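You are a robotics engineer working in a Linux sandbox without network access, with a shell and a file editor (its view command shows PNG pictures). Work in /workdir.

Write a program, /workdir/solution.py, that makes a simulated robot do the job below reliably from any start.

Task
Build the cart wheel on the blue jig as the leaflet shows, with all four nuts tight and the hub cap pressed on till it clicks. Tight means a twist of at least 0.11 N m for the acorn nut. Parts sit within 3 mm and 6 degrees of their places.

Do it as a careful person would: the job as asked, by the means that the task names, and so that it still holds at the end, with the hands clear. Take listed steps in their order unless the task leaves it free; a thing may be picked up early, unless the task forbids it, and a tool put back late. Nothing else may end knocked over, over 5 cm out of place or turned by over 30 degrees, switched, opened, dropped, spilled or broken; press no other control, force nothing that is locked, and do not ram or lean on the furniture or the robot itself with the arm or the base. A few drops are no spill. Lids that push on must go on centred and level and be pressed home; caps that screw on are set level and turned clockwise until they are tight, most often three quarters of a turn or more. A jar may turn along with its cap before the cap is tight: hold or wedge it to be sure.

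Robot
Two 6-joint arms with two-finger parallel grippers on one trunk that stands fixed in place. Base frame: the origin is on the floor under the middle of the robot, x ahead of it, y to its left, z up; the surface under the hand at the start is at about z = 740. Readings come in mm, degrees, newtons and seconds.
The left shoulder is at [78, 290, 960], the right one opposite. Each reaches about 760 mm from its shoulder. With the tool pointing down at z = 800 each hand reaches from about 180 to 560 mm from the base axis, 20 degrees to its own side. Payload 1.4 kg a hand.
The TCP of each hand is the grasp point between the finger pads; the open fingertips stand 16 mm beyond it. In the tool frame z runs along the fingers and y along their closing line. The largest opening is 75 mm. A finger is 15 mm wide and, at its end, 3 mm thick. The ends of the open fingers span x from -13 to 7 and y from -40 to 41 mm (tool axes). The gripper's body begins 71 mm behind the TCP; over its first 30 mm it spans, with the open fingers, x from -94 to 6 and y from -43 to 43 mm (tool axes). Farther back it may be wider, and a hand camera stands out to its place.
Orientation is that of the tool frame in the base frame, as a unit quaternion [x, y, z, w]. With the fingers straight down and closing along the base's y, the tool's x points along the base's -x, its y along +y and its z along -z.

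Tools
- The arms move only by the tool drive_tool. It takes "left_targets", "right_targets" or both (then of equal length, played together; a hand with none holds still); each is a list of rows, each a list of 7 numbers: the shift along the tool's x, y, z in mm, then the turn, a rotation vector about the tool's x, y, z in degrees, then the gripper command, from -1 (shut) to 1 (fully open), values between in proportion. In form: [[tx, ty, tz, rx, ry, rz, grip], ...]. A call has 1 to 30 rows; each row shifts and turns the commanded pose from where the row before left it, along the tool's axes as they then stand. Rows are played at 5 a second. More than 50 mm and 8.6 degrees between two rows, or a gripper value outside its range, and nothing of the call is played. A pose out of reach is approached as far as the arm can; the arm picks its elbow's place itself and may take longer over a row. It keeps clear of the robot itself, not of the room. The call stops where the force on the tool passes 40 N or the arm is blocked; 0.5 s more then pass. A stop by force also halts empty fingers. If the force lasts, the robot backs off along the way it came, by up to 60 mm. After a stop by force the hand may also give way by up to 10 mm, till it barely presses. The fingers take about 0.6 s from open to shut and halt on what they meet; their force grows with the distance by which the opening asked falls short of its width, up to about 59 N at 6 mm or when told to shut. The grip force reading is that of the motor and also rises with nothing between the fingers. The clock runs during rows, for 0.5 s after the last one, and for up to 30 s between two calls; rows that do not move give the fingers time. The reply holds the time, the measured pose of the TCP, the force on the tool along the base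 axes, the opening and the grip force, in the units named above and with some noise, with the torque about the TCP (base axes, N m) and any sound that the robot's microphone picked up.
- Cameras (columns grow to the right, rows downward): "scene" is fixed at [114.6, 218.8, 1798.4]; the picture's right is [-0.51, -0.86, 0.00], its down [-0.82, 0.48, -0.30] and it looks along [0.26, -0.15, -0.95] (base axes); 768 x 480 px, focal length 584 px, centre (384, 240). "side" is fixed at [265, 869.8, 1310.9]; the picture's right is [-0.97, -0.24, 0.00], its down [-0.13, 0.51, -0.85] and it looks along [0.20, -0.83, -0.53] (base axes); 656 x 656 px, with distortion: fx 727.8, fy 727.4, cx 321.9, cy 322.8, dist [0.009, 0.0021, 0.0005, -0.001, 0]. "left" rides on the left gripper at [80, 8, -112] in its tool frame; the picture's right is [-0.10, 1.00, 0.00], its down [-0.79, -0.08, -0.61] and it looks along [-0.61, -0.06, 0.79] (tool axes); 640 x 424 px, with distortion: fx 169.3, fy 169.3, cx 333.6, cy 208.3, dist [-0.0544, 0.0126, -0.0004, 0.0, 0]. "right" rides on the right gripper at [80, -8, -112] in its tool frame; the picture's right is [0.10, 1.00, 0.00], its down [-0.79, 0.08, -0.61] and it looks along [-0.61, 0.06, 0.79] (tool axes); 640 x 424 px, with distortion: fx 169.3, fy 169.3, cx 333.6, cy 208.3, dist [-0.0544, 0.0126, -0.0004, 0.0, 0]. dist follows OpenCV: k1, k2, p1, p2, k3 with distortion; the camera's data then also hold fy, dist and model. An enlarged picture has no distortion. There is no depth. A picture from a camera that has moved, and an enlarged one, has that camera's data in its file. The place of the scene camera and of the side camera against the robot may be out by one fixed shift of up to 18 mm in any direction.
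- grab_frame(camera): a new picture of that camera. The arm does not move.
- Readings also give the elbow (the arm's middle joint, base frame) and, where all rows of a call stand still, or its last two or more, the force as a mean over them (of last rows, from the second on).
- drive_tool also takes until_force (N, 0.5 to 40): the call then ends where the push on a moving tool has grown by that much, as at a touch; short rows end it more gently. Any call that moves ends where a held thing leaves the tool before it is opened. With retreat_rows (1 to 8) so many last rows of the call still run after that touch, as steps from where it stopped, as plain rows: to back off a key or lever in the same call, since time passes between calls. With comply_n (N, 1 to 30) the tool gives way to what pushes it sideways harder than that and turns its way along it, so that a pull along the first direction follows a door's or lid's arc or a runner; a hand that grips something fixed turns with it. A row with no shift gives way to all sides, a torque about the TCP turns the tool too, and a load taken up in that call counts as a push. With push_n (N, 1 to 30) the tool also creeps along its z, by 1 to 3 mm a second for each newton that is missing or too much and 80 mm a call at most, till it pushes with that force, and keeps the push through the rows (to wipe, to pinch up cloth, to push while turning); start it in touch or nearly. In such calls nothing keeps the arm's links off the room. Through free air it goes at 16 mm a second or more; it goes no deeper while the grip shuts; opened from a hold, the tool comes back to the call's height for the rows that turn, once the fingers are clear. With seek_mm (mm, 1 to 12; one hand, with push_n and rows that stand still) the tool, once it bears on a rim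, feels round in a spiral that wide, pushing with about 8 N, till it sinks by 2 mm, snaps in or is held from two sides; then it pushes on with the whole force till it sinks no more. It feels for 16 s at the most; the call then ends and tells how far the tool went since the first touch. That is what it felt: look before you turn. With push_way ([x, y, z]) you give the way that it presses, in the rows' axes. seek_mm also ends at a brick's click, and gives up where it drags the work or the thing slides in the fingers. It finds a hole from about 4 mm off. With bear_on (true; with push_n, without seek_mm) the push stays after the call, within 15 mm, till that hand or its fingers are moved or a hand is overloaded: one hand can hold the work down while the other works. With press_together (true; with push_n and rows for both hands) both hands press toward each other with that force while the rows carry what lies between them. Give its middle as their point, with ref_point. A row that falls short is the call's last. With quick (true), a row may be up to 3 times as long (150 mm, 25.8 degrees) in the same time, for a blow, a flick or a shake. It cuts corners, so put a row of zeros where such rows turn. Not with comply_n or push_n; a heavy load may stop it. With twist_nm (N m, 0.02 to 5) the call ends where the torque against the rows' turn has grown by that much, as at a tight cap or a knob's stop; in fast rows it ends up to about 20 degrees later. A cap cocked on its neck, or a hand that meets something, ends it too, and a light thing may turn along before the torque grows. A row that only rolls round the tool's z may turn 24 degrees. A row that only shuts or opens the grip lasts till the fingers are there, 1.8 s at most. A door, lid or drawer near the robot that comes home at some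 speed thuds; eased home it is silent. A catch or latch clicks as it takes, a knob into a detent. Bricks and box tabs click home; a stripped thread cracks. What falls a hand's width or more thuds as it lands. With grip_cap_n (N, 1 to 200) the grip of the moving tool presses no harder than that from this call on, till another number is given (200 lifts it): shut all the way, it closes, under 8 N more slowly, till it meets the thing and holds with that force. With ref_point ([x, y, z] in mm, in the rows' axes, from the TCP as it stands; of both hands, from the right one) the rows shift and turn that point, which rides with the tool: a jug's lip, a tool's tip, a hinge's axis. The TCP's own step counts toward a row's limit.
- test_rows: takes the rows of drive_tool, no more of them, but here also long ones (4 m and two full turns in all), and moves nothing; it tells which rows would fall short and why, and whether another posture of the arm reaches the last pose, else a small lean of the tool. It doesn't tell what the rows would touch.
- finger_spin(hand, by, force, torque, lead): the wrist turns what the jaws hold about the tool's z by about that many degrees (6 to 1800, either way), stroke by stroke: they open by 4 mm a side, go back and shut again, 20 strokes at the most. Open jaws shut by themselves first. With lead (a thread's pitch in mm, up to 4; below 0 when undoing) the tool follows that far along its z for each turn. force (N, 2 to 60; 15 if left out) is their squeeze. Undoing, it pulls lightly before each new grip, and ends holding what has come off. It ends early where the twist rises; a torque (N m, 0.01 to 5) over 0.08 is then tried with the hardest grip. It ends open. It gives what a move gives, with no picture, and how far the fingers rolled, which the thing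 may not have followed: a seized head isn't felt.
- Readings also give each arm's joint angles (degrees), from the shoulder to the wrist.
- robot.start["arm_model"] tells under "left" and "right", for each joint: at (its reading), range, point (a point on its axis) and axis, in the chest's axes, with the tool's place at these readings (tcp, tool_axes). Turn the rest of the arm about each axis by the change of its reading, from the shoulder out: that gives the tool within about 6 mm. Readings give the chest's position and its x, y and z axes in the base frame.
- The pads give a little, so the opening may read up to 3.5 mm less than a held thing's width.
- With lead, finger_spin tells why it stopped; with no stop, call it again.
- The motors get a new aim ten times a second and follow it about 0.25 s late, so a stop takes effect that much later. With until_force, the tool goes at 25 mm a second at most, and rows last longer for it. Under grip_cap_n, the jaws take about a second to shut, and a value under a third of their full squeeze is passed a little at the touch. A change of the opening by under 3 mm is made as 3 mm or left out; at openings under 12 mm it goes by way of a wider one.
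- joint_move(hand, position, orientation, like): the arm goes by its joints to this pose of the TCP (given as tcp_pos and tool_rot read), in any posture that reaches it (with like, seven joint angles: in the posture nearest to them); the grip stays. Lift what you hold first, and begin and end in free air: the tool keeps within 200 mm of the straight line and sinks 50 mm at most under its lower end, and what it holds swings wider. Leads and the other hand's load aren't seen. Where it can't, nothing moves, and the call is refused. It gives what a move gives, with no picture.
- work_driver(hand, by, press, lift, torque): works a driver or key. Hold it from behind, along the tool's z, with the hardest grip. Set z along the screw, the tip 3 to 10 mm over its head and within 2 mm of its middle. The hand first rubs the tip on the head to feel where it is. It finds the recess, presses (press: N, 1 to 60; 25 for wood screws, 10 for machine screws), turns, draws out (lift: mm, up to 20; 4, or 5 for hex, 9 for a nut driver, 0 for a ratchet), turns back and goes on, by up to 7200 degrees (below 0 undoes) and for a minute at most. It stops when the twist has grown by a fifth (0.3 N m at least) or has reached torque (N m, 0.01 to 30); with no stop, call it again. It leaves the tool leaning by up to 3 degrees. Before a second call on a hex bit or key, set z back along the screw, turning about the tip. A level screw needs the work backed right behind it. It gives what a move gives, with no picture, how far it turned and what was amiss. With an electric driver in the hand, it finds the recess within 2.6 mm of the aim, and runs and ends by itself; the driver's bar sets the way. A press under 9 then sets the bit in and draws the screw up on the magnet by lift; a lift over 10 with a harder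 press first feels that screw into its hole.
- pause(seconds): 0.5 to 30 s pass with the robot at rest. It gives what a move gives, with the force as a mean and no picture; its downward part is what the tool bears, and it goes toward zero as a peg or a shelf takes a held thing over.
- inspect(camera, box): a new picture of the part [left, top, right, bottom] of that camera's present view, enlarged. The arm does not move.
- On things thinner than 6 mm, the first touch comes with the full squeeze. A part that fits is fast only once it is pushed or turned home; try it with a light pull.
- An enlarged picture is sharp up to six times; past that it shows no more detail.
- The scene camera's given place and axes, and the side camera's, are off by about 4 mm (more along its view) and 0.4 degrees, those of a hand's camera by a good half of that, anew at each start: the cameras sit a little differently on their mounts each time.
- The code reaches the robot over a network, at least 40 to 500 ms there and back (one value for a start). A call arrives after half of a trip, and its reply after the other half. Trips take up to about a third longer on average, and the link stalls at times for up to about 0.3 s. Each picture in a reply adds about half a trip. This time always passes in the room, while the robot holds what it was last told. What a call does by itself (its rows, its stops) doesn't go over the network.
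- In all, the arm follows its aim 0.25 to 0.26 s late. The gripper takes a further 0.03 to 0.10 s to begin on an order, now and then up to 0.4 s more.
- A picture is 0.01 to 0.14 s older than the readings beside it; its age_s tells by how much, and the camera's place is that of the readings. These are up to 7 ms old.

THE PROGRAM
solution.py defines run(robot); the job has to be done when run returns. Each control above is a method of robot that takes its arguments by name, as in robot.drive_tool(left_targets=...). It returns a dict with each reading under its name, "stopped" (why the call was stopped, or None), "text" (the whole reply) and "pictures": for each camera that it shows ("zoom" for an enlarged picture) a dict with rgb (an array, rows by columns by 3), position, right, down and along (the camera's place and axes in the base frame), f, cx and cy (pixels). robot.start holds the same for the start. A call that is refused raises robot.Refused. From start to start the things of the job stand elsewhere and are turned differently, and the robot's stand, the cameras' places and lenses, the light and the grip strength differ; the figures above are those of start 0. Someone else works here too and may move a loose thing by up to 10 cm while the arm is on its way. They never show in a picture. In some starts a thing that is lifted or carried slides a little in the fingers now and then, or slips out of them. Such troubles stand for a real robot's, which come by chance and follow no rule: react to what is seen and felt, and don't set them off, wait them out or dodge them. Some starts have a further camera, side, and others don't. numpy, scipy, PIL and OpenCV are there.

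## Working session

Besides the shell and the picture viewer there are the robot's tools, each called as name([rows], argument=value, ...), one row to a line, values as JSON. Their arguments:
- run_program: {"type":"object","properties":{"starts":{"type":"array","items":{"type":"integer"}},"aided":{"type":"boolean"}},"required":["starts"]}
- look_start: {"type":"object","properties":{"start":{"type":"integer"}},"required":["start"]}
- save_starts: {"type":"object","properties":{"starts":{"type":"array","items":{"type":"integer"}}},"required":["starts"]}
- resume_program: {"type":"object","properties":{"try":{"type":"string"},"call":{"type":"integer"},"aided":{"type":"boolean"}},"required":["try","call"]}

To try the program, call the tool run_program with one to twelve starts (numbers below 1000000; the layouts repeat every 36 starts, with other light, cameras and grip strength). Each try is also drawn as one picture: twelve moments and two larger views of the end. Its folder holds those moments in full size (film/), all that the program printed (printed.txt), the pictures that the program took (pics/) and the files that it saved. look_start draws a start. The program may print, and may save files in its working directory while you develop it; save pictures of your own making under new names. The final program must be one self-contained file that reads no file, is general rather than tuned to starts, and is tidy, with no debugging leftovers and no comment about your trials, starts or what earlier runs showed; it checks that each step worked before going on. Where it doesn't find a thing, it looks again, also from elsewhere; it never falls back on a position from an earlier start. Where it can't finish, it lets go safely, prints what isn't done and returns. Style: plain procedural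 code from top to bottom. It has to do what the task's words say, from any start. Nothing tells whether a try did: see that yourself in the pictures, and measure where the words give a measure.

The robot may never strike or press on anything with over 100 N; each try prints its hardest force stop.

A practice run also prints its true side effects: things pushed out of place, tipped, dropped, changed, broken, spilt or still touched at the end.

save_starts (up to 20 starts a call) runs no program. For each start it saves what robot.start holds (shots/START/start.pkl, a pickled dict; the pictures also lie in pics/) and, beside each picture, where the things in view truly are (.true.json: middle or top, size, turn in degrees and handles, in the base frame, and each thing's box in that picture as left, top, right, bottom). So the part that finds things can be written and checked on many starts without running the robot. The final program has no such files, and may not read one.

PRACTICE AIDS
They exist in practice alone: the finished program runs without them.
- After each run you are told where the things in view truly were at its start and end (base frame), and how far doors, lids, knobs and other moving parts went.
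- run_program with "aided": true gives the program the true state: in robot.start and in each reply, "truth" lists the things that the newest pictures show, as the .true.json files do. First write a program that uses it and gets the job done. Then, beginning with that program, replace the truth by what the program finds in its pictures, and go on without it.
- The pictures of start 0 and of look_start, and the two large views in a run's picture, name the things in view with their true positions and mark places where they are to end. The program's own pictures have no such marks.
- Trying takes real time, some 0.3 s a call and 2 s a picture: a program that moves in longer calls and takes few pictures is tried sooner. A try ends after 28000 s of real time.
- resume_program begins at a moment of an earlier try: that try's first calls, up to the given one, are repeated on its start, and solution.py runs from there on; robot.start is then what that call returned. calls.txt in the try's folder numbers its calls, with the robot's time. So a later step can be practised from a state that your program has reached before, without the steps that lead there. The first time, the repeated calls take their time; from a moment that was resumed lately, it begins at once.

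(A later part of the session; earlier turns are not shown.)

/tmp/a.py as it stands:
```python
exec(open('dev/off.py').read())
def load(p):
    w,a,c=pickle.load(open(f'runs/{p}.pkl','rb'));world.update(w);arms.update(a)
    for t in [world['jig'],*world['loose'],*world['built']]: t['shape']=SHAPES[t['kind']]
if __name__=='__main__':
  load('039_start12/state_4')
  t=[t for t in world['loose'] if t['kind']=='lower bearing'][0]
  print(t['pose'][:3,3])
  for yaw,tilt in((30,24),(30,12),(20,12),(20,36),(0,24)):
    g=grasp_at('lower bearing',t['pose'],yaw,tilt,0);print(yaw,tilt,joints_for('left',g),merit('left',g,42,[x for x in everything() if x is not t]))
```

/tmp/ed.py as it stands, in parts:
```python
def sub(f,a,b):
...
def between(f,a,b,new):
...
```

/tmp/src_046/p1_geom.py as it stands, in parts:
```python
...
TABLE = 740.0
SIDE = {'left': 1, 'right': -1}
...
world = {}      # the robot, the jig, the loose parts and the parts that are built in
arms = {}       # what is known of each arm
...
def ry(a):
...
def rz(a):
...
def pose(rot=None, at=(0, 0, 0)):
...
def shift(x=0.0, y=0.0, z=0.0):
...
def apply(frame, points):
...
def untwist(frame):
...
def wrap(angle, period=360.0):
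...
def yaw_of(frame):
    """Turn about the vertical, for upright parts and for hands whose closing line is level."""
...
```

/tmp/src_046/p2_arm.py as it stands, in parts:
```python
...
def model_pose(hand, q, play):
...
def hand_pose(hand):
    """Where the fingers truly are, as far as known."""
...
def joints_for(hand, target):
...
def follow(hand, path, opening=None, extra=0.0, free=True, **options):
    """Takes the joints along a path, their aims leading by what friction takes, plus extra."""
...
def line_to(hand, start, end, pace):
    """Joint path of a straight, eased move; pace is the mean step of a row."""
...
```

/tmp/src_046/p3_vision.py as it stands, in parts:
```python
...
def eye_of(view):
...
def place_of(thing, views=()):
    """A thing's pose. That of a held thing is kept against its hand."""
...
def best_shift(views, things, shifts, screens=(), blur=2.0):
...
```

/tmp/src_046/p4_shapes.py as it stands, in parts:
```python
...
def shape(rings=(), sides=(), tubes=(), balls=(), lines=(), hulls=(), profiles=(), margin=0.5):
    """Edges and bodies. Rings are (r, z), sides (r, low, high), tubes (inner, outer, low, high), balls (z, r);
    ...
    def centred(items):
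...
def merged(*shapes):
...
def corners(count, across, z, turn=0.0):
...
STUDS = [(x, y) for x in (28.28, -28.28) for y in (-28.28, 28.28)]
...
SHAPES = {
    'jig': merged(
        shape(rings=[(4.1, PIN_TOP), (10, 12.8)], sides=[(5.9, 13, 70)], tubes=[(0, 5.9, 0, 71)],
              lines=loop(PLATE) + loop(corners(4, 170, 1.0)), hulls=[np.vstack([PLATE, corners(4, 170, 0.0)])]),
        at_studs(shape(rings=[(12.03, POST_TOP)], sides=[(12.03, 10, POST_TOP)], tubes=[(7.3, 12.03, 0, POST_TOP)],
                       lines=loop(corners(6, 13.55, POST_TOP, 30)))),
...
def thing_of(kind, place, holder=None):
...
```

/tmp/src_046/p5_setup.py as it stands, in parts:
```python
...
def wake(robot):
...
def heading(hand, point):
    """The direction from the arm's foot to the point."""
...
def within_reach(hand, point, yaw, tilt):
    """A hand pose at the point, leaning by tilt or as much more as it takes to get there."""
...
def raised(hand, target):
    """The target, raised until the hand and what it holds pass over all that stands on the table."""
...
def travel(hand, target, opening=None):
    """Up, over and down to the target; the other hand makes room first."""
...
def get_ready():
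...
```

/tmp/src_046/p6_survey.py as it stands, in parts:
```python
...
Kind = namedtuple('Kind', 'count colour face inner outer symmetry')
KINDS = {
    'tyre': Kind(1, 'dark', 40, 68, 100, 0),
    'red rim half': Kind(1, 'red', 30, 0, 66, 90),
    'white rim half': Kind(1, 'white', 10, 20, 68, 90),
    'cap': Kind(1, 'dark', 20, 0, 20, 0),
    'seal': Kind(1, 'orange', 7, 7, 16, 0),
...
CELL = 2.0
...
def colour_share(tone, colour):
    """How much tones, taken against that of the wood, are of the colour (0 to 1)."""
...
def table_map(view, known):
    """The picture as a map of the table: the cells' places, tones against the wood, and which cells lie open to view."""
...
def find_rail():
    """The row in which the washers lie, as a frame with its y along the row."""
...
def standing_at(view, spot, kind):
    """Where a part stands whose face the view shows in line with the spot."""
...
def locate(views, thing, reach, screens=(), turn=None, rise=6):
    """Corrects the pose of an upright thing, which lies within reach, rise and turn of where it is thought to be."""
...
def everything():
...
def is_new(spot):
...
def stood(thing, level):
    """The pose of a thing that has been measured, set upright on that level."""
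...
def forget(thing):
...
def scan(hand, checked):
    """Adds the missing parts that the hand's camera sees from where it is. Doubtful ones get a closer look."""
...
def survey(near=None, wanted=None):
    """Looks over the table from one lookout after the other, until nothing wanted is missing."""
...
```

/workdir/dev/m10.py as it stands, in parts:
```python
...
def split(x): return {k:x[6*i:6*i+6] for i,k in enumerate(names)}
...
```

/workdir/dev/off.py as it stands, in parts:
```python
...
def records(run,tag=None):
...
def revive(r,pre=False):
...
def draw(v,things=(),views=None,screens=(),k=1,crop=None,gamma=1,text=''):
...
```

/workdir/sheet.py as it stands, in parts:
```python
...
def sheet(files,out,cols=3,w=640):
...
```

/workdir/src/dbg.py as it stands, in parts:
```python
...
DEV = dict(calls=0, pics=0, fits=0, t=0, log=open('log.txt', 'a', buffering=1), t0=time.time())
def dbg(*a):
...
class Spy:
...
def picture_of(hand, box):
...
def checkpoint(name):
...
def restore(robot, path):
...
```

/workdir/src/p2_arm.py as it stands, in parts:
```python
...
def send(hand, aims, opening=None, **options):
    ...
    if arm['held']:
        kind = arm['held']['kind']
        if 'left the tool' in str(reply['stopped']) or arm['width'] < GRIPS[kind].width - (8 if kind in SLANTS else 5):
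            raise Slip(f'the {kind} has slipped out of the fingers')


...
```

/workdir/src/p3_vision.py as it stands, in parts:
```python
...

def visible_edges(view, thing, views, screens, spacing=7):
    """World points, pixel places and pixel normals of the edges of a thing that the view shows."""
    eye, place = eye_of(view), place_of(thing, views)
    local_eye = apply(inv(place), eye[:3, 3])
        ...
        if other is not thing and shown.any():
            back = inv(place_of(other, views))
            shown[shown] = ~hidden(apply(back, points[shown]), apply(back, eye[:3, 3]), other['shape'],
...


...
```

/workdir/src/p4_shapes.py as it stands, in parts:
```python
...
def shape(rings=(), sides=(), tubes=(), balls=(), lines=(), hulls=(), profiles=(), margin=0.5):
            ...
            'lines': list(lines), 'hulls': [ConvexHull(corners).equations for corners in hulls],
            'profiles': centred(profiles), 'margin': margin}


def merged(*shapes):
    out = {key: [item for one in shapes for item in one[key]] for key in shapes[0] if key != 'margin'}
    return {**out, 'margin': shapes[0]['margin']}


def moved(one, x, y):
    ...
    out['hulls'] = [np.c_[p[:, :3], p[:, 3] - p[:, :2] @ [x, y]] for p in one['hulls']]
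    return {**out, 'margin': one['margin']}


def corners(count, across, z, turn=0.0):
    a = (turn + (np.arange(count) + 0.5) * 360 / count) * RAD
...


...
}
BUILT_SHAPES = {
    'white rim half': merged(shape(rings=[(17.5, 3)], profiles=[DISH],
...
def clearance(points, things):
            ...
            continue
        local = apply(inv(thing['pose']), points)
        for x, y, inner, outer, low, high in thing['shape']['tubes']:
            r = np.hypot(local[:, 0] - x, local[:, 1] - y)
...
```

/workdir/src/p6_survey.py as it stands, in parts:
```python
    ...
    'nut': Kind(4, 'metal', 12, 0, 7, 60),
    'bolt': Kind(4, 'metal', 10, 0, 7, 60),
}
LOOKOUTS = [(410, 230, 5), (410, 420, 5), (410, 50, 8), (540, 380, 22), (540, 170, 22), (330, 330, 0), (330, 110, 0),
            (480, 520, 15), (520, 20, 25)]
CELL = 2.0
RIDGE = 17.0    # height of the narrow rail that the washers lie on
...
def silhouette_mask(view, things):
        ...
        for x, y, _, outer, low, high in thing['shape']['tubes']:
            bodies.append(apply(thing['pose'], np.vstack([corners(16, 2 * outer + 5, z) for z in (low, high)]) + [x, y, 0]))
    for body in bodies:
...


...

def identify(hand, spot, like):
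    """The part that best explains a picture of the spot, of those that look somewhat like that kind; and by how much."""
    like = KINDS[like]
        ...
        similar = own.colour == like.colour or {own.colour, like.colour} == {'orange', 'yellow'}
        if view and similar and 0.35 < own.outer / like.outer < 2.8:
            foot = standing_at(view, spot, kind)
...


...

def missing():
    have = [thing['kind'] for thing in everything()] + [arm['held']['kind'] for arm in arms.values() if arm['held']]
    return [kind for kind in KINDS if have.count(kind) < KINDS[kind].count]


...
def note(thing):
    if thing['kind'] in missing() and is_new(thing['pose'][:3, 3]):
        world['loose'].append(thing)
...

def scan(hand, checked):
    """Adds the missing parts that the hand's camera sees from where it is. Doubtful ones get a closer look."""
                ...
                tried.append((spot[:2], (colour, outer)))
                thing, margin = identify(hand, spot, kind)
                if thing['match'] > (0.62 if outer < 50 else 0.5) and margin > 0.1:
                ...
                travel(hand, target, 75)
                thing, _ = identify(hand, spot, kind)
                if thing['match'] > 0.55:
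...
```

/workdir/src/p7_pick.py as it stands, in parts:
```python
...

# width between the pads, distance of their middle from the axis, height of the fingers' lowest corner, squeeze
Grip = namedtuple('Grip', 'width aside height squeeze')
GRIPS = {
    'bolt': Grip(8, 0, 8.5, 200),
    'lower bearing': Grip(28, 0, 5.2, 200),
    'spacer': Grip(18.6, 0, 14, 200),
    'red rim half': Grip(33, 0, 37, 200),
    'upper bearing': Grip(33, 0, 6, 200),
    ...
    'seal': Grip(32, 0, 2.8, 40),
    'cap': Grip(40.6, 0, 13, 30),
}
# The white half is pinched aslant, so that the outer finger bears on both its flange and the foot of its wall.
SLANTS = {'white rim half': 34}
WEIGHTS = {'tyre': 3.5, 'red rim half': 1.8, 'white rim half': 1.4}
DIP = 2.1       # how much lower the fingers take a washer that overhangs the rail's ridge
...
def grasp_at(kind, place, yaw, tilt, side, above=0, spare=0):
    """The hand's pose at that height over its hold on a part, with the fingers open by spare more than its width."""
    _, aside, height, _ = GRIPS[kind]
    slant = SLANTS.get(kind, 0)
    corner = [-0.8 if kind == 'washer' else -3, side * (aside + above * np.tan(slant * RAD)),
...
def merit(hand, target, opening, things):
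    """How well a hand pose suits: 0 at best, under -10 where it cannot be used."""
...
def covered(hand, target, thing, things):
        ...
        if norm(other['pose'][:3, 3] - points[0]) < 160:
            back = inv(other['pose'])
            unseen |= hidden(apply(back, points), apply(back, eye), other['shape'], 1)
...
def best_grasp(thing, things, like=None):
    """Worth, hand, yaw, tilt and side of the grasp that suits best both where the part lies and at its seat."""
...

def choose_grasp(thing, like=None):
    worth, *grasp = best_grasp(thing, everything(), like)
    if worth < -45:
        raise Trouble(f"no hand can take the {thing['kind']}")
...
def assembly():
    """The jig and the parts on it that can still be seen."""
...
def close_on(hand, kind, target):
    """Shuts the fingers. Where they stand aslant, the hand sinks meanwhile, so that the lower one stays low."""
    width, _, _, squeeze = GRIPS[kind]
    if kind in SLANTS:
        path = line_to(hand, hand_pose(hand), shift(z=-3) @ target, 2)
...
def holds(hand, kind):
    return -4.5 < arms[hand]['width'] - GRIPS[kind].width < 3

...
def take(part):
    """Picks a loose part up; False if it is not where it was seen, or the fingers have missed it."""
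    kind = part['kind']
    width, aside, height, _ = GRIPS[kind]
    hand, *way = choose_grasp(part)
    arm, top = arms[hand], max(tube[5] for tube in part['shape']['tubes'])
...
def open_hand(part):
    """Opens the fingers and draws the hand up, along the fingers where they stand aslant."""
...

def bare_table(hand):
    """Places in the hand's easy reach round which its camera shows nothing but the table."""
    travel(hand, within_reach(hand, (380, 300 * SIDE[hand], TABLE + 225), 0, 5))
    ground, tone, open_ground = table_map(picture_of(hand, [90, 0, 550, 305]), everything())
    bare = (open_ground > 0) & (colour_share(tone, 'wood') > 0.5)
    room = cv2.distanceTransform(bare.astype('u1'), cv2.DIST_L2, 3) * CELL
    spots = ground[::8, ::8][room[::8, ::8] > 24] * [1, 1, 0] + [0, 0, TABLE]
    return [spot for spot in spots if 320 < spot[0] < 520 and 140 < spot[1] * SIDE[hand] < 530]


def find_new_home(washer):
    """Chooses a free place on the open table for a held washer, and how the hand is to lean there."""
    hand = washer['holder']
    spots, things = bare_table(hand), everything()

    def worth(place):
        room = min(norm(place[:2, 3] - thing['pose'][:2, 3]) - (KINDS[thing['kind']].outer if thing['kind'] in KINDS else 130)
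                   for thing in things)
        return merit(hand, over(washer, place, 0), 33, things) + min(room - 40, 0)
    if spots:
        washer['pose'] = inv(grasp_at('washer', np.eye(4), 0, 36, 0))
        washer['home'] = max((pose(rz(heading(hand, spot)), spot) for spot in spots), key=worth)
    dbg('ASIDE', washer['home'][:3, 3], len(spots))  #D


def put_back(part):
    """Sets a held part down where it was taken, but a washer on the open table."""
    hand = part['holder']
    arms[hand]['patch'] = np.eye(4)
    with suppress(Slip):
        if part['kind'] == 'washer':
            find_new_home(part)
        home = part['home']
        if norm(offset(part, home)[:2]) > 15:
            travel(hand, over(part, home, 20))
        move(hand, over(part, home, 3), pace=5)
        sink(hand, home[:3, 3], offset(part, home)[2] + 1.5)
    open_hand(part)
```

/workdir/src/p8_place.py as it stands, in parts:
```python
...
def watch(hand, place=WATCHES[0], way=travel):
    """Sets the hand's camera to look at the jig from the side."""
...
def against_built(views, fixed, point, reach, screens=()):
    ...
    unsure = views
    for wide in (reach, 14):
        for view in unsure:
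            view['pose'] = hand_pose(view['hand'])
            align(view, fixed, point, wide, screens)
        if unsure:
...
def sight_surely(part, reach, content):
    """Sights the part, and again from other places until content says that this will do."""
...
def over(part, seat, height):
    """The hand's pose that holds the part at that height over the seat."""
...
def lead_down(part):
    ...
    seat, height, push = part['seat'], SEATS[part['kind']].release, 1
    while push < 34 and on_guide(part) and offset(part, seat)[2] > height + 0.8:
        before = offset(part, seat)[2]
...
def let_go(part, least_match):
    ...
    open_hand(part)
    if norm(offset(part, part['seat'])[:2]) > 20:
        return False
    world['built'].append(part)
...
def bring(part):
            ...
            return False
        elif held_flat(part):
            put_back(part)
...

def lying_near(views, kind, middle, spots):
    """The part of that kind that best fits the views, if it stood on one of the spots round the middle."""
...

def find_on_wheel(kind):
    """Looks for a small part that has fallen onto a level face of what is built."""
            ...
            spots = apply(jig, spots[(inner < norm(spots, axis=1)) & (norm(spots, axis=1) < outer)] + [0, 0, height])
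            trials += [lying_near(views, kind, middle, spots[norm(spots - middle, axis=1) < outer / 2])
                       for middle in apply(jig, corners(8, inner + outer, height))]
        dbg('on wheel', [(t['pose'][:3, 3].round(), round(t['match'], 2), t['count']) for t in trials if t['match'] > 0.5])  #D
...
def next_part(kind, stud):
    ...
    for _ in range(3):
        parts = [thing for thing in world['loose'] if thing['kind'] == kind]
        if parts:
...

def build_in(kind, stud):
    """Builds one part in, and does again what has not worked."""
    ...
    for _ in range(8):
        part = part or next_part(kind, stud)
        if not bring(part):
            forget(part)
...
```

```bash
cd /workdir && W=200 ./lg 052_start41 | awk -F'[][|]' '$2>=330' | head -50; cat dev/off.py; cat /tmp/ed.py; cat build.sh; python --version
```

```text
[331|433s] sight 275 [('jig', 0.9, 548), ('bol', 0.73, 112), ('low', 0.85, 139)] [0.09 0.02 -0.04 0.03 -0.15 -0.] [1.24 -0.04 1.22] [-0.11 0.13 -0.05]
[331|433s] RESTS lower bearing [0.24 -0.38 0.45 -0.52 0.4 1.02] 0.85
[331|433s] CHECKPOINT 5 real 512 cpu 50
[331|433s] STEP 5 ('spacer', (0, 0))
[331|433s] grasp spacer ((-4.620733820501232), 'left', (10), 36, 0)
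[333|439s] find_again spacer 0.92 130 [6.7 3.27 -0.09 0.3 -0.35 0.]
[333|439s] grasp spacer ((-4.6311429032679845), 'left', (10), 36, 0)
[335|442s] find_again spacer 0.85 150 [-0.04 0.32 0.28 0.32 -0.23 0.]
[338|444s] find_again spacer 0.82 161 [0.23 -0.19 0.28 0.22 -0.04 0.]
[344|451s] at grasp [0.23 0.1 -1.53]
[345|452s] closed 17.70 [0.34 0.11 -1.59] [1.7 0.9 0.]
[347|454s] in hand 17.70 0.78 119 [0.9 0.45 0.24 -0.05 -0.1 0.] [-0.6 -0.2 -3.5]
[348|457s] >> stopped in row 7 (left hand): the held thing left the tool; the commanded pose is now the measured one
[348|457s] SLIP [617.44 376.26 851.94]
[353|462s] identify [617.39 335.24 756.] [('seal', 0.37, 83), ('spacer', 0.26, 66), ('washer', 0.27, 38)]
[356|465s] identify [611.69 343.58 756.] [('seal', 0.3, 72), ('spacer', 0.22, 56), ('washer', 0.24, 32)]
[359|468s] identify [615.14 332.77 756.] [('seal', 0.36, 69), ('spacer', 0.25, 54), ('washer', 0.31, 30)]
[362|472s] identify [618.35 329.28 756.] [('seal', 0.27, 77), ('spacer', 0.18, 60), ('washer', 0.25, 34)]
[365|474s] identify [617.3 315.21 756.] [('seal', 0.59, 17), ('spacer', 0.4, 15), ('washer', 0.43, 15)]
[367|478s] identify [617.3 315.21 756.] [('seal', 0.11, 143), ('spacer', 0.21, 121), ('washer', 0.16, 64)]
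[370|483s] identify [324.68 493.07 756.] [('seal', 0.01, 79), ('spacer', 0.01, 60), ('washer', 0.02, 32)]
[371|483s] identify [471.9 536.25 756.] [('seal', 0.01, 68), ('spacer', 0.02, 51), ('washer', 0.05, 28)]
[372|483s] identify [326.65 561.77 756.] [('seal', 0.02, 72), ('spacer', 0.01, 56), ('washer', 0.02, 30)]
[373|483s] identify [279.54 563.73 756.] [('seal', 0.08, 72), ('spacer', 0.11, 56), ('washer', 0.12, 30)]
[374|483s] identify [460.12 451.85 756.] [('seal', 0.18, 52), ('spacer', 0.22, 34), ('washer', 0.21, 20)]
[375|483s] identify [379.64 497. 756.] [('seal', 0.03, 77), ('spacer', 0.01, 60), ('washer', 0.03, 32)]
[376|483s] identify [509.19 497. 756.] [('seal', 0.11, 51), ('spacer', 0.17, 33), ('washer', 0.1, 28)]
[377|483s] identify [375.72 440.07 756.] [('seal', 0.01, 83), ('spacer', 0.0, 65), ('washer', 0.01, 34)]
[380|489s] identify [652.75 123.98 756.] [('seal', 0.46, 55), ('spacer', 0.44, 55), ('washer', 0.76, 21)]
[388|500s] identify [647.84 121.74 756.] [('seal', 0.48, 50), ('spacer', 0.37, 54), ('washer', 0.94, 19)]
[401|517s] identify [343.41 -126.92 756.] [('seal', 0.07, 69), ('spacer', 0.2, 53), ('washer', 0.08, 25)]
[402|517s] identify [563.32 -301.67 756.] [('seal', 0.05, 63), ('spacer', 0.12, 54), ('washer', 0.11, 28)]
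[407|522s] identify [588.76 -594.47 756.] [('seal', 0.22, 85), ('spacer', 0.33, 64), ('washer', 0.19, 34)]
[411|530s] on wheel []
[415|534s] on wheel []
[419|540s] on wheel [(array([530., 70., 750.]), 0.52, 16)]
[422|544s] identify [652.21 124.68 756.] [('seal', 0.44, 54), ('spacer', 0.44, 55), ('washer', 1.0, 22)]
[426|551s] identify [648.12 123.21 756.] [('seal', 0.38, 52), ('spacer', 0.35, 44), ('washer', 0.94, 16)]
[435|571s] identify [617.64 329.71 756.] [('seal', 0.31, 77), ('spacer', 0.12, 61), ('washer', 0.33, 34)]
[449|593s] identify [470.29 530.36 756.] [('seal', 0.01, 69), ('spacer', 0.01, 53), ('washer', 0.01, 28)]
[450|593s] identify [326.98 493.06 756.] [('seal', 0.01, 79), ('spacer', 0.01, 60), ('washer', 0.0, 32)]
[451|593s] identify [325.02 555.88 756.] [('seal', 0.01, 72), ('spacer', 0.01, 57), ('washer', 0.01, 30)]
[452|593s] identify [281.83 553.91 756.] [('seal', 0.09, 71), ('spacer', 0.12, 57), ('washer', 0.11, 30)]
[453|593s] identify [509.55 493.06 756.] [('seal', 0.07, 49), ('spacer', 0.23, 32), ('washer', 0.0, 11)]
[454|593s] identify [379.98 498.95 756.] [('seal', 0.01, 77), ('spacer', 0.02, 60), ('washer', 0.02, 32)]
[457|598s] identify [616.63 333.07 756.] [('seal', 0.3, 85), ('spacer', 0.2, 66), ('washer', 0.26, 38)]
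[460|600s] identify [614.88 332.27 756.] [('seal', 0.4, 71), ('spacer', 0.26, 54), ('washer', 0.23, 30)]
[462|604s] identify [614.88 332.27 756.] [('seal', 0.28, 140), ('spacer', 0.16, 113), ('washer', 0.22, 62)]
[465|607s] identify [342.31 -123.86 756.] [('seal', 0.11, 69), ('spacer', 0.09, 53), ('washer', 0.1, 30)]
[466|607s] identify [564.17 -302.53 756.] [('seal', 0.09, 69), ('spacer', 0.08, 53), ('washer', 0.11, 28)]
# offline helpers
import sys,glob,pickle,copy,time,os
os.chdir('/workdir');sys.path.insert(0,'/workdir')
for _f in sorted(glob.glob('src/p[0-9]*.py')): exec(compile(open(_f).read(),_f,'exec'))
for _f in glob.glob('v/[ab].png'): os.remove(_f)
np.set_printoptions(precision=2,suppress=True,linewidth=200)
from sheet import sheet
def dbg(*a): print(*[f'{x:.2f}' if isinstance(x,(float,np.floating)) else x for x in a])
def keep(*a,**k): pass
import functools
@functools.lru_cache(None)
def records(run,tag=None):
    run=run if run.startswith('runs') else 'runs/'+run;out=[]
    with open(run+'/views.pkl','rb') as f:
        while True:
            try: r=pickle.load(f)
            except (EOFError,pickle.UnpicklingError): break
            r['run']=run
            if tag in (None,r['tag']): out.append(r)
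    return out
def revive(r,pre=False):
    for h in SIDE: arms.setdefault(h,{})['mount']=r['mounts'][h]
    global hand_pose
    if "patch" not in arms["left"]: hand_pose=lambda h:np.eye(4)
    nv=len(r['views']);V,T=(r['pre'][:nv],r['pre'][nv:]) if pre else (r['views'],r['things'])
    fs=sorted(glob.glob(r['run']+'/pics/*_zoom.png'),key=lambda f:int(f.split('/')[-1].split('_')[0]))
    if len(fs)>max(v['n'] for x in records(r['run']) for v in x['views']) and not os.path.exists(r['run']+'/state_cal.pkl'): fs=fs[1:]
    V=[dict({'mount':r['mounts'][v['hand']],**copy.deepcopy(v)},rgb=cv2.imread(fs[v['n']-1])[...,::-1].copy(),slopes={}) for v in V]
    T=[dict(copy.deepcopy(t),shape=(BUILT_SHAPES if t['kind'] in BUILT_SHAPES and 'seat' in t and abs(t['pose'][2,3]-t['seat'][2,3])<.3 else SHAPES)[t['kind']] if t['kind'] in SHAPES else finger_shape(V[0]['width'])) for t in T]
    return V,T
def draw(v,things=(),views=None,screens=(),k=1,crop=None,gamma=1,text=''):
    im=(255*(v['rgb'][...,::-1]/255.)**gamma).astype('u1');im=cv2.resize(im,None,fx=k,fy=k,interpolation=cv2.INTER_CUBIC);views=views or [v];box=None
    for t in things:
        sc=[*things,*screens]+([fingers_of(u) for u in views] if t['kind']!='fingers' else [])
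        p,s,n=visible_edges(v,t,views,sc)
        if not len(p): continue
        d,w=nearest_edges(v,s,n,2)
        for u,g in zip(s,(abs(d)<1.3)&(w>.5)): cv2.circle(im,tuple(int(x) for x in (u+.5)*k*8-4),8,(0,255,0) if g else (255,0,255),-1,cv2.LINE_AA,3)
        if t is crop: box=s
    if box is not None:
        lo,hi=box.min(0)*k,box.max(0)*k;m=(lo+hi)/2;r=int((hi-lo).max()*.7+10);im=cv2.getRectSubPix(im,(2*r,2*r),(float(m[0]),float(m[1])))
        im=cv2.resize(im,(400,400),interpolation=cv2.INTER_AREA if r>200 else cv2.INTER_CUBIC)
    cv2.putText(im,f"{v['call']} {text}",(3,16),0,.55,(0,255,255),1);return im
def sub(f,a,b):
    s=open(f).read(); assert s.count(a)==1,(f,a,s.count(a)); open(f,'w').write(s.replace(a,b))
def between(f,a,b,new):
    s=open(f).read(); i=s.index(a); j=s.index(b,i) if b else len(s); open(f,'w').write(s[:i]+new+s[j:])
#!/bin/bash
# build.sh [experiment.py]
cd /workdir; cat src/p[0-9]*.py src/dbg.py "$@" > solution.py; python -m py_compile solution.py
Python 3.13.15
```

```bash
cd /workdir && rm -rf /tmp/src_052 && cp -r src /tmp/src_052 && cat > /tmp/e1.py <<'E'
exec(open('/tmp/ed.py').read())
V,S,A,SU,P,PL=[f'src/{n}.py' for n in ('p3_vision','p4_shapes','p2_arm','p6_survey','p7_pick','p8_place')]
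# ---- shapes with a frame of their own
sub(S,"""'profiles': centred(profiles), 'margin': margin}""","""'profiles': centred(profiles), 'margin': margin, 'frame': np.eye(4)}""")
sub(S,"""    out = {key: [item for one in shapes for item in one[key]] for key in shapes[0] if key != 'margin'}
    return {**out, 'margin': shapes[0]['margin']}""","""    lists = [key for key, value in shapes[0].items() if isinstance(value, list)]
    return {**shapes[0], **{key: [item for one in shapes for item in one[key]] for key in lists}}""")
sub(S,"""    return {**out, 'margin': one['margin']}""","""    return {**one, **out}""")
sub(S,"""BUILT_SHAPES = {""","""# parts that have fallen over, with their foot towards x: kind, distance of the foot, height of the axis there, its slope
FALLEN = {'fallen spacer': ('spacer', 14, 9.3, 0), 'fallen nut': ('nut', 11.3, 7.1, 0), 'fallen bolt': ('bolt', 15.5, 7.2, 9)}
SHAPES.update({name: {**SHAPES[kind], 'frame': pose(ry(-90 - slope), (foot, 0, height))}
               for name, (kind, foot, height, slope) in FALLEN.items()})
BUILT_SHAPES = {""")
sub(S,"""        local = apply(inv(thing['pose']), points)
        for x, y, inner""","""        local = apply(inv(body_of(thing)), points)
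        for x, y, inner""")
sub(V,'''def visible_edges(view, thing, views, screens, spacing=7):
    """World points, pixel places and pixel normals of the edges of a thing that the view shows."""
    eye, place = eye_of(view), place_of(thing, views)''','''def body_of(thing, views=()):
    """The frame in which a thing's shape is given."""
    return place_of(thing, views) @ thing['shape']['frame']


def visible_edges(view, thing, views, screens, spacing=7):
    """World points, pixel places and pixel normals of the edges of a thing that the view shows."""
    eye, place = eye_of(view), body_of(thing, views)''')
sub(V,"back = inv(place_of(other, views))","back = inv(body_of(other, views))")
sub(SU,"bodies.append(apply(thing['pose'], np.vstack([corners(16,","bodies.append(apply(body_of(thing), np.vstack([corners(16,")
sub(P,"back = inv(other['pose'])","back = inv(body_of(other))")
# ---- finding them
sub(SU,"""    'bolt': Kind(4, 'metal', 10, 0, 7, 60),
""","""    'bolt': Kind(4, 'metal', 10, 0, 7, 60),
    'fallen spacer': Kind(0, 'yellow', 12, 0, 14, 180),
    'fallen nut': Kind(0, 'metal', 9, 0, 11, 360),
    'fallen bolt': Kind(0, 'metal', 7, 0, 11, 360),
""")
sub(SU,'''def identify(hand, spot, like):
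    """The part that best explains a picture of the spot, of those that look somewhat like that kind; and by how much."""''',
'''def identify(hand, spot, like, wanted):
    """The part that best explains a picture of the spot, of those that look somewhat like that kind; and by how much.
    The wanted kind may also lie on its side."""''')
sub(SU,"""        if view and similar and 0.35 < own.outer / like.outer < 2.8:""","""        if view and similar and 0.35 < own.outer / like.outer < 2.8 and (own.count or upright(kind) == wanted):""")
sub(SU,"""def missing():
    have = [thing['kind'] for thing in everything()] + [arm['held']['kind'] for arm in arms.values() if arm['held']]
""","""def upright(kind):
    return FALLEN[kind][0] if kind in FALLEN else kind


def missing():
    have = [upright(thing['kind']) for thing in everything() + [arm['held'] for arm in arms.values() if arm['held']]]
""")
sub(SU,"    if thing['kind'] in missing() and is_new(","    if upright(thing['kind']) in missing() and is_new(")
sub(SU,"def scan(hand, checked):","def scan(hand, checked, wanted):")
sub(SU,"thing, margin = identify(hand, spot, kind)","thing, margin = identify(hand, spot, kind, wanted)")
sub(SU,"thing, _ = identify(hand, spot, kind)","thing, _ = identify(hand, spot, kind, wanted)")
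sub(SU,"        scan(hand, checked)","        scan(hand, checked, wanted)")
E
python /tmp/e1.py && cat > /tmp/t1.py <<'E'
exec(open('/tmp/a.py').read().split("if __name__")[0])
R=[r for r in records('052_start41','fit') if r['call'] in (353,356,359,362,367,435,462)]
seen=set();ims=[]
load('052_start41/state_5')
for r in R:
    if r['call'] in seen: continue
    seen.add(r['call']);V,T=revive(r,pre=True);v=V[0]
    spot=np.array([617,332,756.]) if 0 else T[0]['pose'][:3,3]+[0,0,7]
    t=thing_of('fallen spacer',shift(*standing_at(v,spot,'fallen spacer')));t0=time.time()
    locate([v],t,11,[],rise=8);print(r['call'],t['match'],t['count'],t['pose'][:3,3],yaw_of(t['pose']),time.time()-t0)
    ims.append(draw(v,[t])[::-1,::-1].copy())
sheet(ims,'v/a.png',4,400)
E
python /tmp/t1.py
```

```text
353 0.6063071489334106 71 [615.03 335.17 751.09] -92.66751117424235 0.6322071552276611
356 0.8807129859924316 54 [618.63 333.87 742.41] -91.95557567439549 0.17949628829956055
359 0.8863636255264282 44 [619.59 333.12 741.67] 87.82401484981088 0.1495528221130371
362 0.854962944984436 60 [620.61 330.99 742.68] 88.04834017962696 0.5245578289031982
367 0.7294377088546753 98 [621.98 330.99 744.18] -92.90451215522037 2.872645139694214
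435 0.8437291383743286 51 [621.57 329.66 742.38] -92.11247731789082 0.5085651874542236
462 0.7124488949775696 86 [621.13 331.03 744.51] -92.15833827138279 2.437166929244995
```

View /workdir/v/a.png

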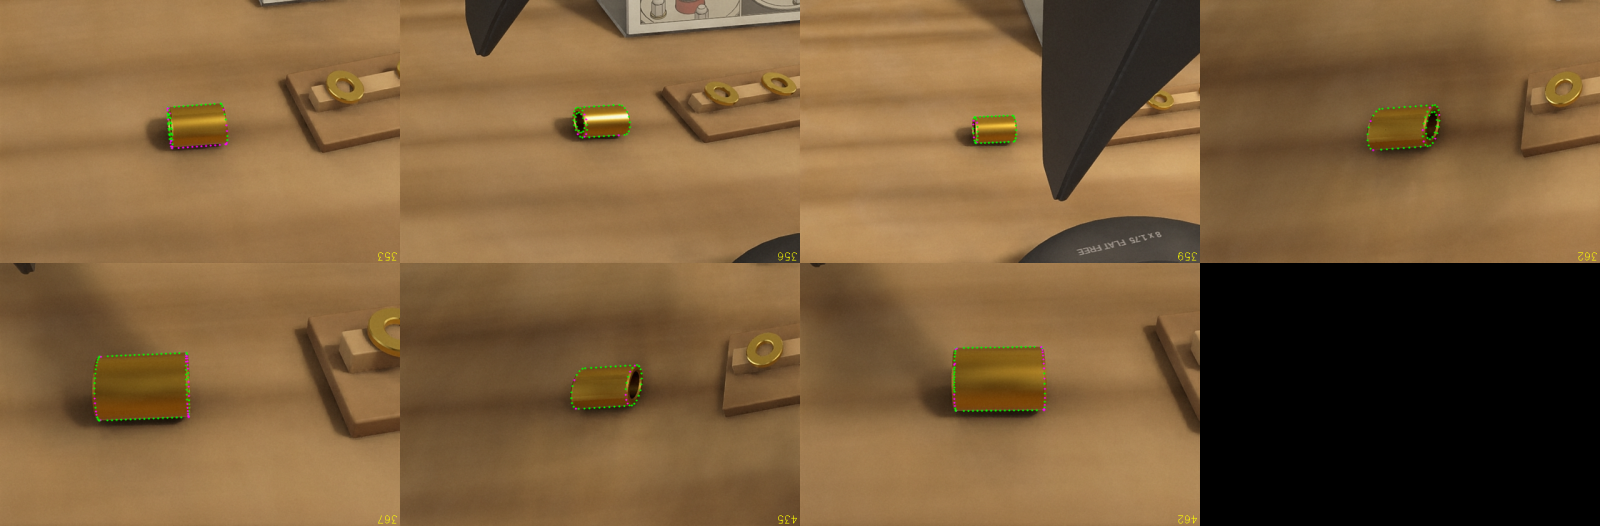

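```bash
cd /workdir && cat > /tmp/e2.py <<'E'
exec(open('/tmp/ed.py').read())
V,S,A,SU,P,PL=[f'src/{n}.py' for n in ('p3_vision','p4_shapes','p2_arm','p6_survey','p7_pick','p8_place')]
between(S,"# parts that have fallen over","BUILT_SHAPES = {","""FALLEN = {'fallen ' + kind: kind for kind in ('spacer', 'nut', 'bolt')}
SHAPES.update({
    'fallen spacer': laid(shape(rings=list(itertools.product((9.3, 6.15), (0, 28))), sides=[(9.3, 0, 28)],
                                tubes=[(6.15, 9.3, 0, 28)]), 14, 9.3),
    'fallen nut': laid(merged(SHAPES['nut'], shape(rings=[(3.8, 0)])), 11.3, 7.1),
    'fallen bolt': laid(SHAPES['bolt'], 15.5, 7.2, 9),
})
""")
sub(S,"def corners(count",'''def laid(one, foot, height, slope=0):
    """The shape lying on its side, with the middle of its foot at that x and height."""
    return {**one, 'frame': pose(ry(-90 - slope), (foot, 0, height))}


def corners(count''')
sub(SU,"""def upright(kind):
    return FALLEN[kind][0] if kind in FALLEN else kind
""","""def upright(kind):
    return FALLEN.get(kind, kind)
""")
# ---- grips
sub(P,"""# width between the pads, distance of their middle from the axis, height of the fingers' lowest corner, squeeze
Grip = namedtuple('Grip', 'width aside height squeeze')""","""# width between the pads, distance of their middle from the axis, height of the fingers' lowest corner, squeeze,
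# and by how much the opening may read less than the width
Grip = namedtuple('Grip', 'width aside height squeeze slack', defaults=[4.5])""")
sub(P,"""    'cap': Grip(40.6, 0, 13, 30),
""","""    'cap': Grip(40.6, 0, 13, 30),
    'fallen spacer': Grip(28, 0, 3, 200, 14),
    'fallen nut': Grip(22.6, 0, 2.5, 200, 13),
    'fallen bolt': Grip(22.2, 0, 1.8, 200, 18.5),
""")
sub(A,"""        kind = arm['held']['kind']
        if 'left the tool' in str(reply['stopped']) or arm['width'] < GRIPS[kind].width - (8 if kind in SLANTS else 5):
""","""        kind = arm['held']['kind']
        least = GRIPS[kind].width - GRIPS[kind].slack - (3.5 if kind in SLANTS else 0.5)
        if 'left the tool' in str(reply['stopped']) or arm['width'] < least:
""")
sub(P,"    _, aside, height, _ = GRIPS[kind]\n","    aside, height = GRIPS[kind].aside, GRIPS[kind].height\n")
sub(P,"    width, _, _, squeeze = GRIPS[kind]\n","    width, squeeze = GRIPS[kind].width, GRIPS[kind].squeeze\n")
sub(P,"    width, aside, height, _ = GRIPS[kind]\n","    width, aside, height = GRIPS[kind][:3]\n")
sub(P,"return -4.5 < arms[hand]['width']","return -GRIPS[kind].slack < arms[hand]['width']")
sub(P,"""def choose_grasp(thing, like=None):
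    worth, *grasp = best_grasp(thing, everything(), like)
""",'''def fallen_grasp(thing, things, like=None):
    """The same for a fallen part. A hand that leans far over towards the part's foot can stand it up at once."""
    kind, place = thing['kind'], thing['pose']
    around, best = [other for other in things if other is not thing], (-np.inf,)
    for hand, turn, tilt in itertools.product(SIDE, (0, 90, 180, 270), range(12, 55, 6)):
        yaw = wrap(yaw_of(place) + turn)
        if not like or (hand == like[0] and abs(wrap(yaw - like[1])) < 50):
            worth = merit(hand, grasp_at(kind, place, yaw, tilt, 0, 0, 14), GRIPS[kind].width + 14, around)
            best = max(best, (worth - 0.05 * tilt - 12 * (turn > 0 or tilt < 45), hand, yaw, tilt, 0))
    dbg('grasp', kind, best)  #D
    return best


def choose_grasp(thing, like=None):
    worth, *grasp = (fallen_grasp if thing['kind'] in FALLEN else best_grasp)(thing, everything(), like)
''')
between(P,"def bare_table(hand):","def put_back(part):",'''def bare_table(hand):
    """Places in the hand's easy reach round which its camera shows only the table, and what lack of room costs there."""
    travel(hand, within_reach(hand, (380, 300 * SIDE[hand], TABLE + 225), 0, 5))
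    ground, tone, open_ground = table_map(picture_of(hand, [90, 0, 550, 305]), everything())
    bare = (open_ground > 0) & (colour_share(tone, 'wood') > 0.5)
    room = cv2.distanceTransform(bare.astype('u1'), cv2.DIST_L2, 3) * CELL
    spots = ground[::8, ::8][room[::8, ::8] > 24] * [1, 1, 0] + [0, 0, TABLE]
    rounds = [(thing['pose'][:2, 3], KINDS[thing['kind']].outer if thing['kind'] in KINDS else 130) for thing in everything()]
    return [(spot, max(40 - min(norm(spot[:2] - middle) - radius for middle, radius in rounds), 0))
            for spot in spots if 320 < spot[0] < 520 and 140 < spot[1] * SIDE[hand] < 530]


def ways_to_rest(part, spot):
    """Poses in which a held part can be left at the spot, and what each costs.

    A fallen part is stood up, or else laid down with its foot away from the arm, so that the next grasp can do that.
    """
    ahead = heading(part['holder'], spot)
    if part['kind'] not in FALLEN:
        return [(pose(rz(ahead), spot), 0)]
    lying = [(pose(rz(ahead + turn), spot), 20 + abs(turn) / 8) for turn in range(-165, 181, 15)]
    standing = [(pose(rz(ahead + turn) @ ry(-lean), spot + [0, 0, lean / 8]) @ inv(part['shape']['frame']), lean / 3)
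                for turn in range(-90, 91, 15) for lean in (0, 6, 12)]
    return lying + standing


def find_new_home(part):
    """Chooses a free place on the open table for a held part; a washer is laid there with the hand leaning little."""
    hand = part['holder']
    spots, things = bare_table(hand), everything()
    if spots and part['kind'] == 'washer':
        part['pose'] = inv(grasp_at('washer', np.eye(4), 0, 36, 0))
    else:
        spots = sorted(spots, key=lambda spot: spot[1] + abs(norm(spot[0][:2] - [60, 300 * SIDE[hand]]) - 370) / 5)[:20]
    homes = [(merit(hand, over(part, home, 0), GRIPS[part['kind']].width + 14, things) - cost - crowding, home)
             for spot, crowding in spots for home, cost in ways_to_rest(part, spot)]
    part['home'] = max(homes, key=lambda home: home[0], default=(0, part['home']))[1]
    dbg('ASIDE', untwist(part['home'] @ part['shape']['frame']), len(spots), max([h[0] for h in homes], default=0), joints_for(hand, over(part, part['home'], 0)))  #D


''')
sub(P,'''    """Sets a held part down where it was taken, but a washer on the open table."""''','''    """Sets a held part down where it was taken, but a washer or a fallen part on the open table."""''')
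sub(P,"""        if part['kind'] == 'washer':
            find_new_home(part)
        home = part['home']
        if norm(offset(part, home)[:2]) > 15:
""","""        if part['kind'] in ('washer', *FALLEN):
            find_new_home(part)
        home = part['home']
        if norm(offset(part, home)) > 15:
""")
sub(PL,"        elif held_flat(part):","        elif part['kind'] in FALLEN or held_flat(part):")
sub(PL,"    if norm(offset(part, part['seat'])[:2]) > 20:\n        return False","    if part['kind'] in FALLEN or norm(offset(part, part['seat'])[:2]) > 20:\n        return False")
sub(PL,"parts = [thing for thing in world['loose'] if thing['kind'] == kind]","parts = [thing for thing in world['loose'] if upright(thing['kind']) == kind]")
# ---- on the wheel
between(PL,"def lying_near(","def find_on_wheel",'''def resting_near(views, kind, middle, spots):
    """The part of that kind that best fits the views, if it rested on one of the spots round the middle."""
    trials = []
    for yaw in range(0, KINDS[kind].symmetry or 1, 20):
        thing = thing_of(kind, pose(rz(yaw), middle))
        step_by, score = best_shift(views, [thing], spots - middle, assembly())
        trials.append((score, step_by @ thing['pose']))
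    thing['pose'] = max(trials, key=lambda trial: trial[0])[1]
    locate(views, thing, 2, assembly(), 10, 2)
    return {**thing, 'pose': stood(thing, middle[2])}


''')
sub(PL,"""            trials += [lying_near(views, kind, middle, spots[norm(spots - middle, axis=1) < outer / 2])
                       for middle in apply(jig, corners(8, inner + outer, height))]""","""            trials += [resting_near(views, name, middle, spots[norm(spots - middle, axis=1) < outer / 2])
                       for middle in apply(jig, corners(8, inner + outer, height)) for name in KINDS if upright(name) == kind]""")
# ---- washers are not pressed; a lost view starts from the bare model
sub(PL,"    while push < 34 and on_guide(part)","    while push < (5 if part['kind'] == 'washer' else 34) and on_guide(part)")
sub(PL,"""    for wide in (reach, 14):
        for view in unsure:
            view['pose'] = hand_pose(view['hand'])
""","""    for wide, patched in ((reach, True), (14, False), (14, True)):
        for view in unsure:
            arm = arms[view['hand']]
            view['pose'] = hand_pose(view['hand']) if patched else model_pose(view['hand'], arm['q'], arm['play'])
""")
E
python /tmp/e2.py && python dev/lint.py | grep -E "undefined|unused globals"; cat > /tmp/t2.py <<'E'
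exec(open('/tmp/a.py').read().split("if __name__")[0])
load('052_start41/state_5')
for t in everything(): t['shape']=SHAPES[t['kind']]
h='left'
for kind in FALLEN:
  for tilt in (48,54):
    part=thing_of(kind,inv(grasp_at(kind,np.eye(4),0,tilt,0)),h)
    for x in (330,370,410,450,490):
        spot=np.array([x,420,740.])
        r=sorted(((merit(h,over(part,home,0),GRIPS[kind].width+14,[])-c,c,yaw_of(over(part,home,0))) for home,c in ways_to_rest(part,spot)),reverse=True)[:3]
        print(kind,tilt,x,np.array(r).ravel())
for x in (330,400,480,560,640):
    row=[]
    for yaw in range(-180,180,20):
        t=thing_of('fallen nut',pose(rz(yaw),(x,400,740)));d=dbg;dbg=lambda*a:0;b=fallen_grasp(t,[]);dbg=d
        row.append(f'{b[0]:.0f}/{wrap(b[2]-yaw):.0f}')
    print(x,*row)
E
python /tmp/t2.py
```

```text
unused globals {'os', 'run'}
fallen spacer 48 330 [ -1.37   0.   -51.04  -1.4    0.    98.96  -1.64   0.   -66.04]
fallen spacer 48 370 [ -1.65   0.   -53.84  -1.7    0.   -68.84  -1.71   0.    96.16]
fallen spacer 48 410 [ -1.75   0.   -71.08  -1.79   0.   108.92  -2.36   0.   -56.08]
fallen spacer 48 450 [ -1.8    0.   -72.9   -1.83   0.   107.1   -3.68   2.   -72.9 ]
fallen spacer 48 490 [ -2.68   0.   -74.41  -2.77   0.   105.59  -3.84   2.   -74.41]
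fallen spacer 54 330 [ -1.24   0.   -36.04  -1.29   0.    83.96  -1.3    0.   -51.04]
fallen spacer 54 370 [ -1.34   0.   -53.84  -1.38   0.    96.16  -1.6    0.   -68.84]
fallen spacer 54 410 [ -1.64   0.   -71.08  -1.67   0.   -56.08  -1.68   0.   108.92]
fallen spacer 54 450 [ -1.68   0.   -72.9   -1.71   0.   107.1   -2.85   0.   -57.9 ]
fallen spacer 54 490 [ -1.88   0.   -74.41  -1.96   0.   105.59  -3.58   2.   -74.41]
fallen nut 48 330 [ -1.36   0.   -51.04  -1.4    0.    98.96  -1.64   0.   -66.04]
fallen nut 48 370 [ -1.65   0.   -53.84  -1.7    0.   -68.84  -1.71   0.    96.16]
fallen nut 48 410 [ -1.75   0.   -71.08  -1.79   0.   108.92  -2.36   0.   -56.08]
fallen nut 48 450 [ -1.79   0.   -72.9   -1.83   0.   107.1   -3.68   2.   -72.9 ]
fallen nut 48 490 [ -2.71   0.   -74.41  -2.8    0.   105.59  -3.85   2.   -74.41]
fallen nut 54 330 [ -1.23   0.   -36.04  -1.28   0.    83.96  -1.29   0.   -51.04]
fallen nut 54 370 [ -1.34   0.   -53.84  -1.38   0.    96.16  -1.6    0.   -68.84]
fallen nut 54 410 [ -1.64   0.   -71.08  -1.66   0.   -56.08  -1.68   0.   108.92]
fallen nut 54 450 [ -1.67   0.   -72.9   -1.71   0.   107.1   -2.88   0.   -57.9 ]
fallen nut 54 490 [ -1.89   0.   -74.41  -1.97   0.   105.59  -3.57   2.   -74.41]
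fallen bolt 48 330 [ -3.45   2.   -51.04  -3.5    2.    98.96  -3.68   2.   -66.04]
fallen bolt 48 370 [ -3.74   2.   -68.84  -3.78   2.   111.16  -4.06   2.   -53.84]
fallen bolt 48 410 [ -3.8    2.   -71.08  -3.83   2.   108.92  -4.79   2.   -56.08]
fallen bolt 48 450 [ -3.85   2.   -72.9   -3.91   2.   107.1   -5.74   4.   -72.9 ]
fallen bolt 48 490 [ -5.22   2.   -74.41  -5.32   2.   105.59  -6.28   4.   -74.41]
fallen bolt 54 330 [ -1.48   0.   -51.04  -1.53   0.    98.96  -1.67   0.   -66.04]
fallen bolt 54 370 [ -1.74   0.   -68.84  -1.77   0.   111.16  -2.09   0.   -53.84]
fallen bolt 54 410 [ -1.79   0.   -71.08  -1.83   0.   108.92  -2.86   0.   -56.08]
fallen bolt 54 450 [ -1.88   0.   -72.9   -1.94   0.   107.1   -3.73   2.   -72.9 ]
fallen bolt 54 490 [ -3.29   0.   -74.41  -3.38   0.   105.59  -4.34   2.   -74.41]
330 -14/-180 -14/-180 -14/-180 -15/-180 -14/90 -14/90 -14/0 -6/0 -7/0 -14/0 -14/0 -14/0 -7/0 -6/0 -14/-90 -14/-90 -14/-90 -15/-180
400 -14/-180 -14/-180 -14/-180 -15/-180 -14/90 -14/90 -7/0 -6/0 -5/0 -5/0 -5/0 -6/0 -6/0 -6/0 -14/-90 -14/-90 -14/-90 -15/-180
480 -14/-180 -14/-180 -14/-180 -15/90 -14/90 -14/90 -6/0 -6/0 -5/0 -4/0 -4/0 -5/0 -6/0 -6/0 -14/-90 -14/-90 -15/-90 -14/-180
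560 -15/-180 -14/-180 -15/-180 -15/90 -15/90 -14/90 -6/0 -6/0 -5/0 -4/0 -4/0 -5/0 -6/0 -6/0 -14/-90 -15/-90 -15/-90 -15/-180
640 -16/-180 -16/-180 -17/-180 -17/90 -16/90 -15/90 -16/90 -6/0 -5/0 -4/0 -4/0 -5/0 -6/0 -16/-90 -15/-90 -16/-90 -17/-90 -16/-180
```

```bash
cd /workdir && cat > /tmp/e3.py <<'E'
exec(open('/tmp/ed.py').read())
V,S,A,SU,P,PL=[f'src/{n}.py' for n in ('p3_vision','p4_shapes','p2_arm','p6_survey','p7_pick','p8_place')]
sub(P,"        if norm(offset(part, home)) > 15:","        if norm(offset(part, home)[:2]) > 15:")
sub(PL,"def build_in(kind, stud):",'''def check_washer(stud):
    """Looks whether the washer still lies on that stud, and builds it in again if it is found anywhere else."""
    seat = seat_of('washer', stud)
    washer = min((thing for thing in world['built'] if thing['kind'] == 'washer'), key=lambda thing: norm(offset(thing, seat)[:2]))
    for hand in SIDE:
        watch(hand)

    def in_place(_):
        return washer['match'] > 0.6 and seated(washer)
    seen = sight_surely(washer, 8, in_place) and in_place(washer)
    dbg('WASHER', seen, offset(washer, seat), washer['match'], washer['count'])  #D
    if not seen:
        forget(washer)
        search('washer', seat[:3, 3])
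        if 'washer' not in missing():
            return build_in('washer', stud)
        print('A washer is not to be seen.')
        world['built'].append(washer)
    count_in(washer)


def build_in(kind, stud):''')
sub(PL,"""        part = part or next_part(kind, stud)
""","""        if kind == 'nut' and not part:
            check_washer(stud)
        part = part or next_part(kind, stud)
""")
E
python /tmp/e3.py; cat > dev/fall.py <<'E'
def drop(part,rng):
    h=part['holder']; a=hand_pose(h); j=world['jig']['pose'][:3,3]
    way=(j-a[:3,3])*[1,1,0]; d=norm(way); way/=d
    travel(h,raised(h,shift(*way*rng.uniform(0,max(d-230,0)))@a))
    arms[h]['held']=None
    path=line_to(h,hand_pose(h),shift(*way*70)@hand_pose(h),12); w=GRIPS[part['kind']].width
    follow(h,path,[0]*1+[w+25]*(len(path)-1))
    part.update(pose=place_of(part),holder=None); dbg('DROPPED',part['kind'],part['pose'][:3,3])
def run(robot):
    if FROM: restore(Spy(robot),f'/workdir/runs/{FROM}.pkl')
    else:
        wake(Spy(robot)); get_ready(); survey(); find_rail(); checkpoint('s')
    rng=np.random.default_rng(int(world['jig']['pose'][0,3]*1000))
    for n,kind in enumerate(TESTS):
      try:
        DEV['limit']=DEV['t']+500
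        dbg('STEP',n,kind)
        parts=[t for t in world['loose'] if t['kind']==kind]
        if not parts: continue
        part=parts[rng.integers(len(parts))]; part['seat']=seat_of(kind,STUDS[0] if kind in('nut','bolt') else (0,0))
        if not take(part): dbg('not taken'); continue
        drop(part,rng)
        for k in range(6):
            forget(part); search(kind,part['pose'][:3,3])
            fallen=[t for t in world['loose'] if t['kind']=='fallen '+kind]
            dbg('RESULT',kind,k,'missing' if kind in missing() else 'fallen' if fallen else 'upright',[(t['pose'][:3,3].round(),round(yaw_of(t['pose']))) for t in fallen])
            if not fallen: break
            part=fallen[0]
            try:
                if take(part): put_back(part)
            except Slip: dbg('SLIP'); open_hand(part)
        checkpoint(str(n))
      except (Trouble,Abort) as e:
        DEV['limit']=1e9; dbg('TROUBLE',e); print('TROUBLE',n,repr(e))
        for t in [t for t in world['loose'] if t['kind'] in FALLEN]: forget(t)
        clear_away()
    DEV['limit']=1e9
    clear_away()
E
(echo "FROM=''; TESTS=['spacer','nut','bolt']"; cat dev/fall.py) > /tmp/e.py; ./build.sh /tmp/e.py; python dev/lint.py | grep -E "undefined|unused globals"
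```

```text
unused globals {'os', 'run'}
```

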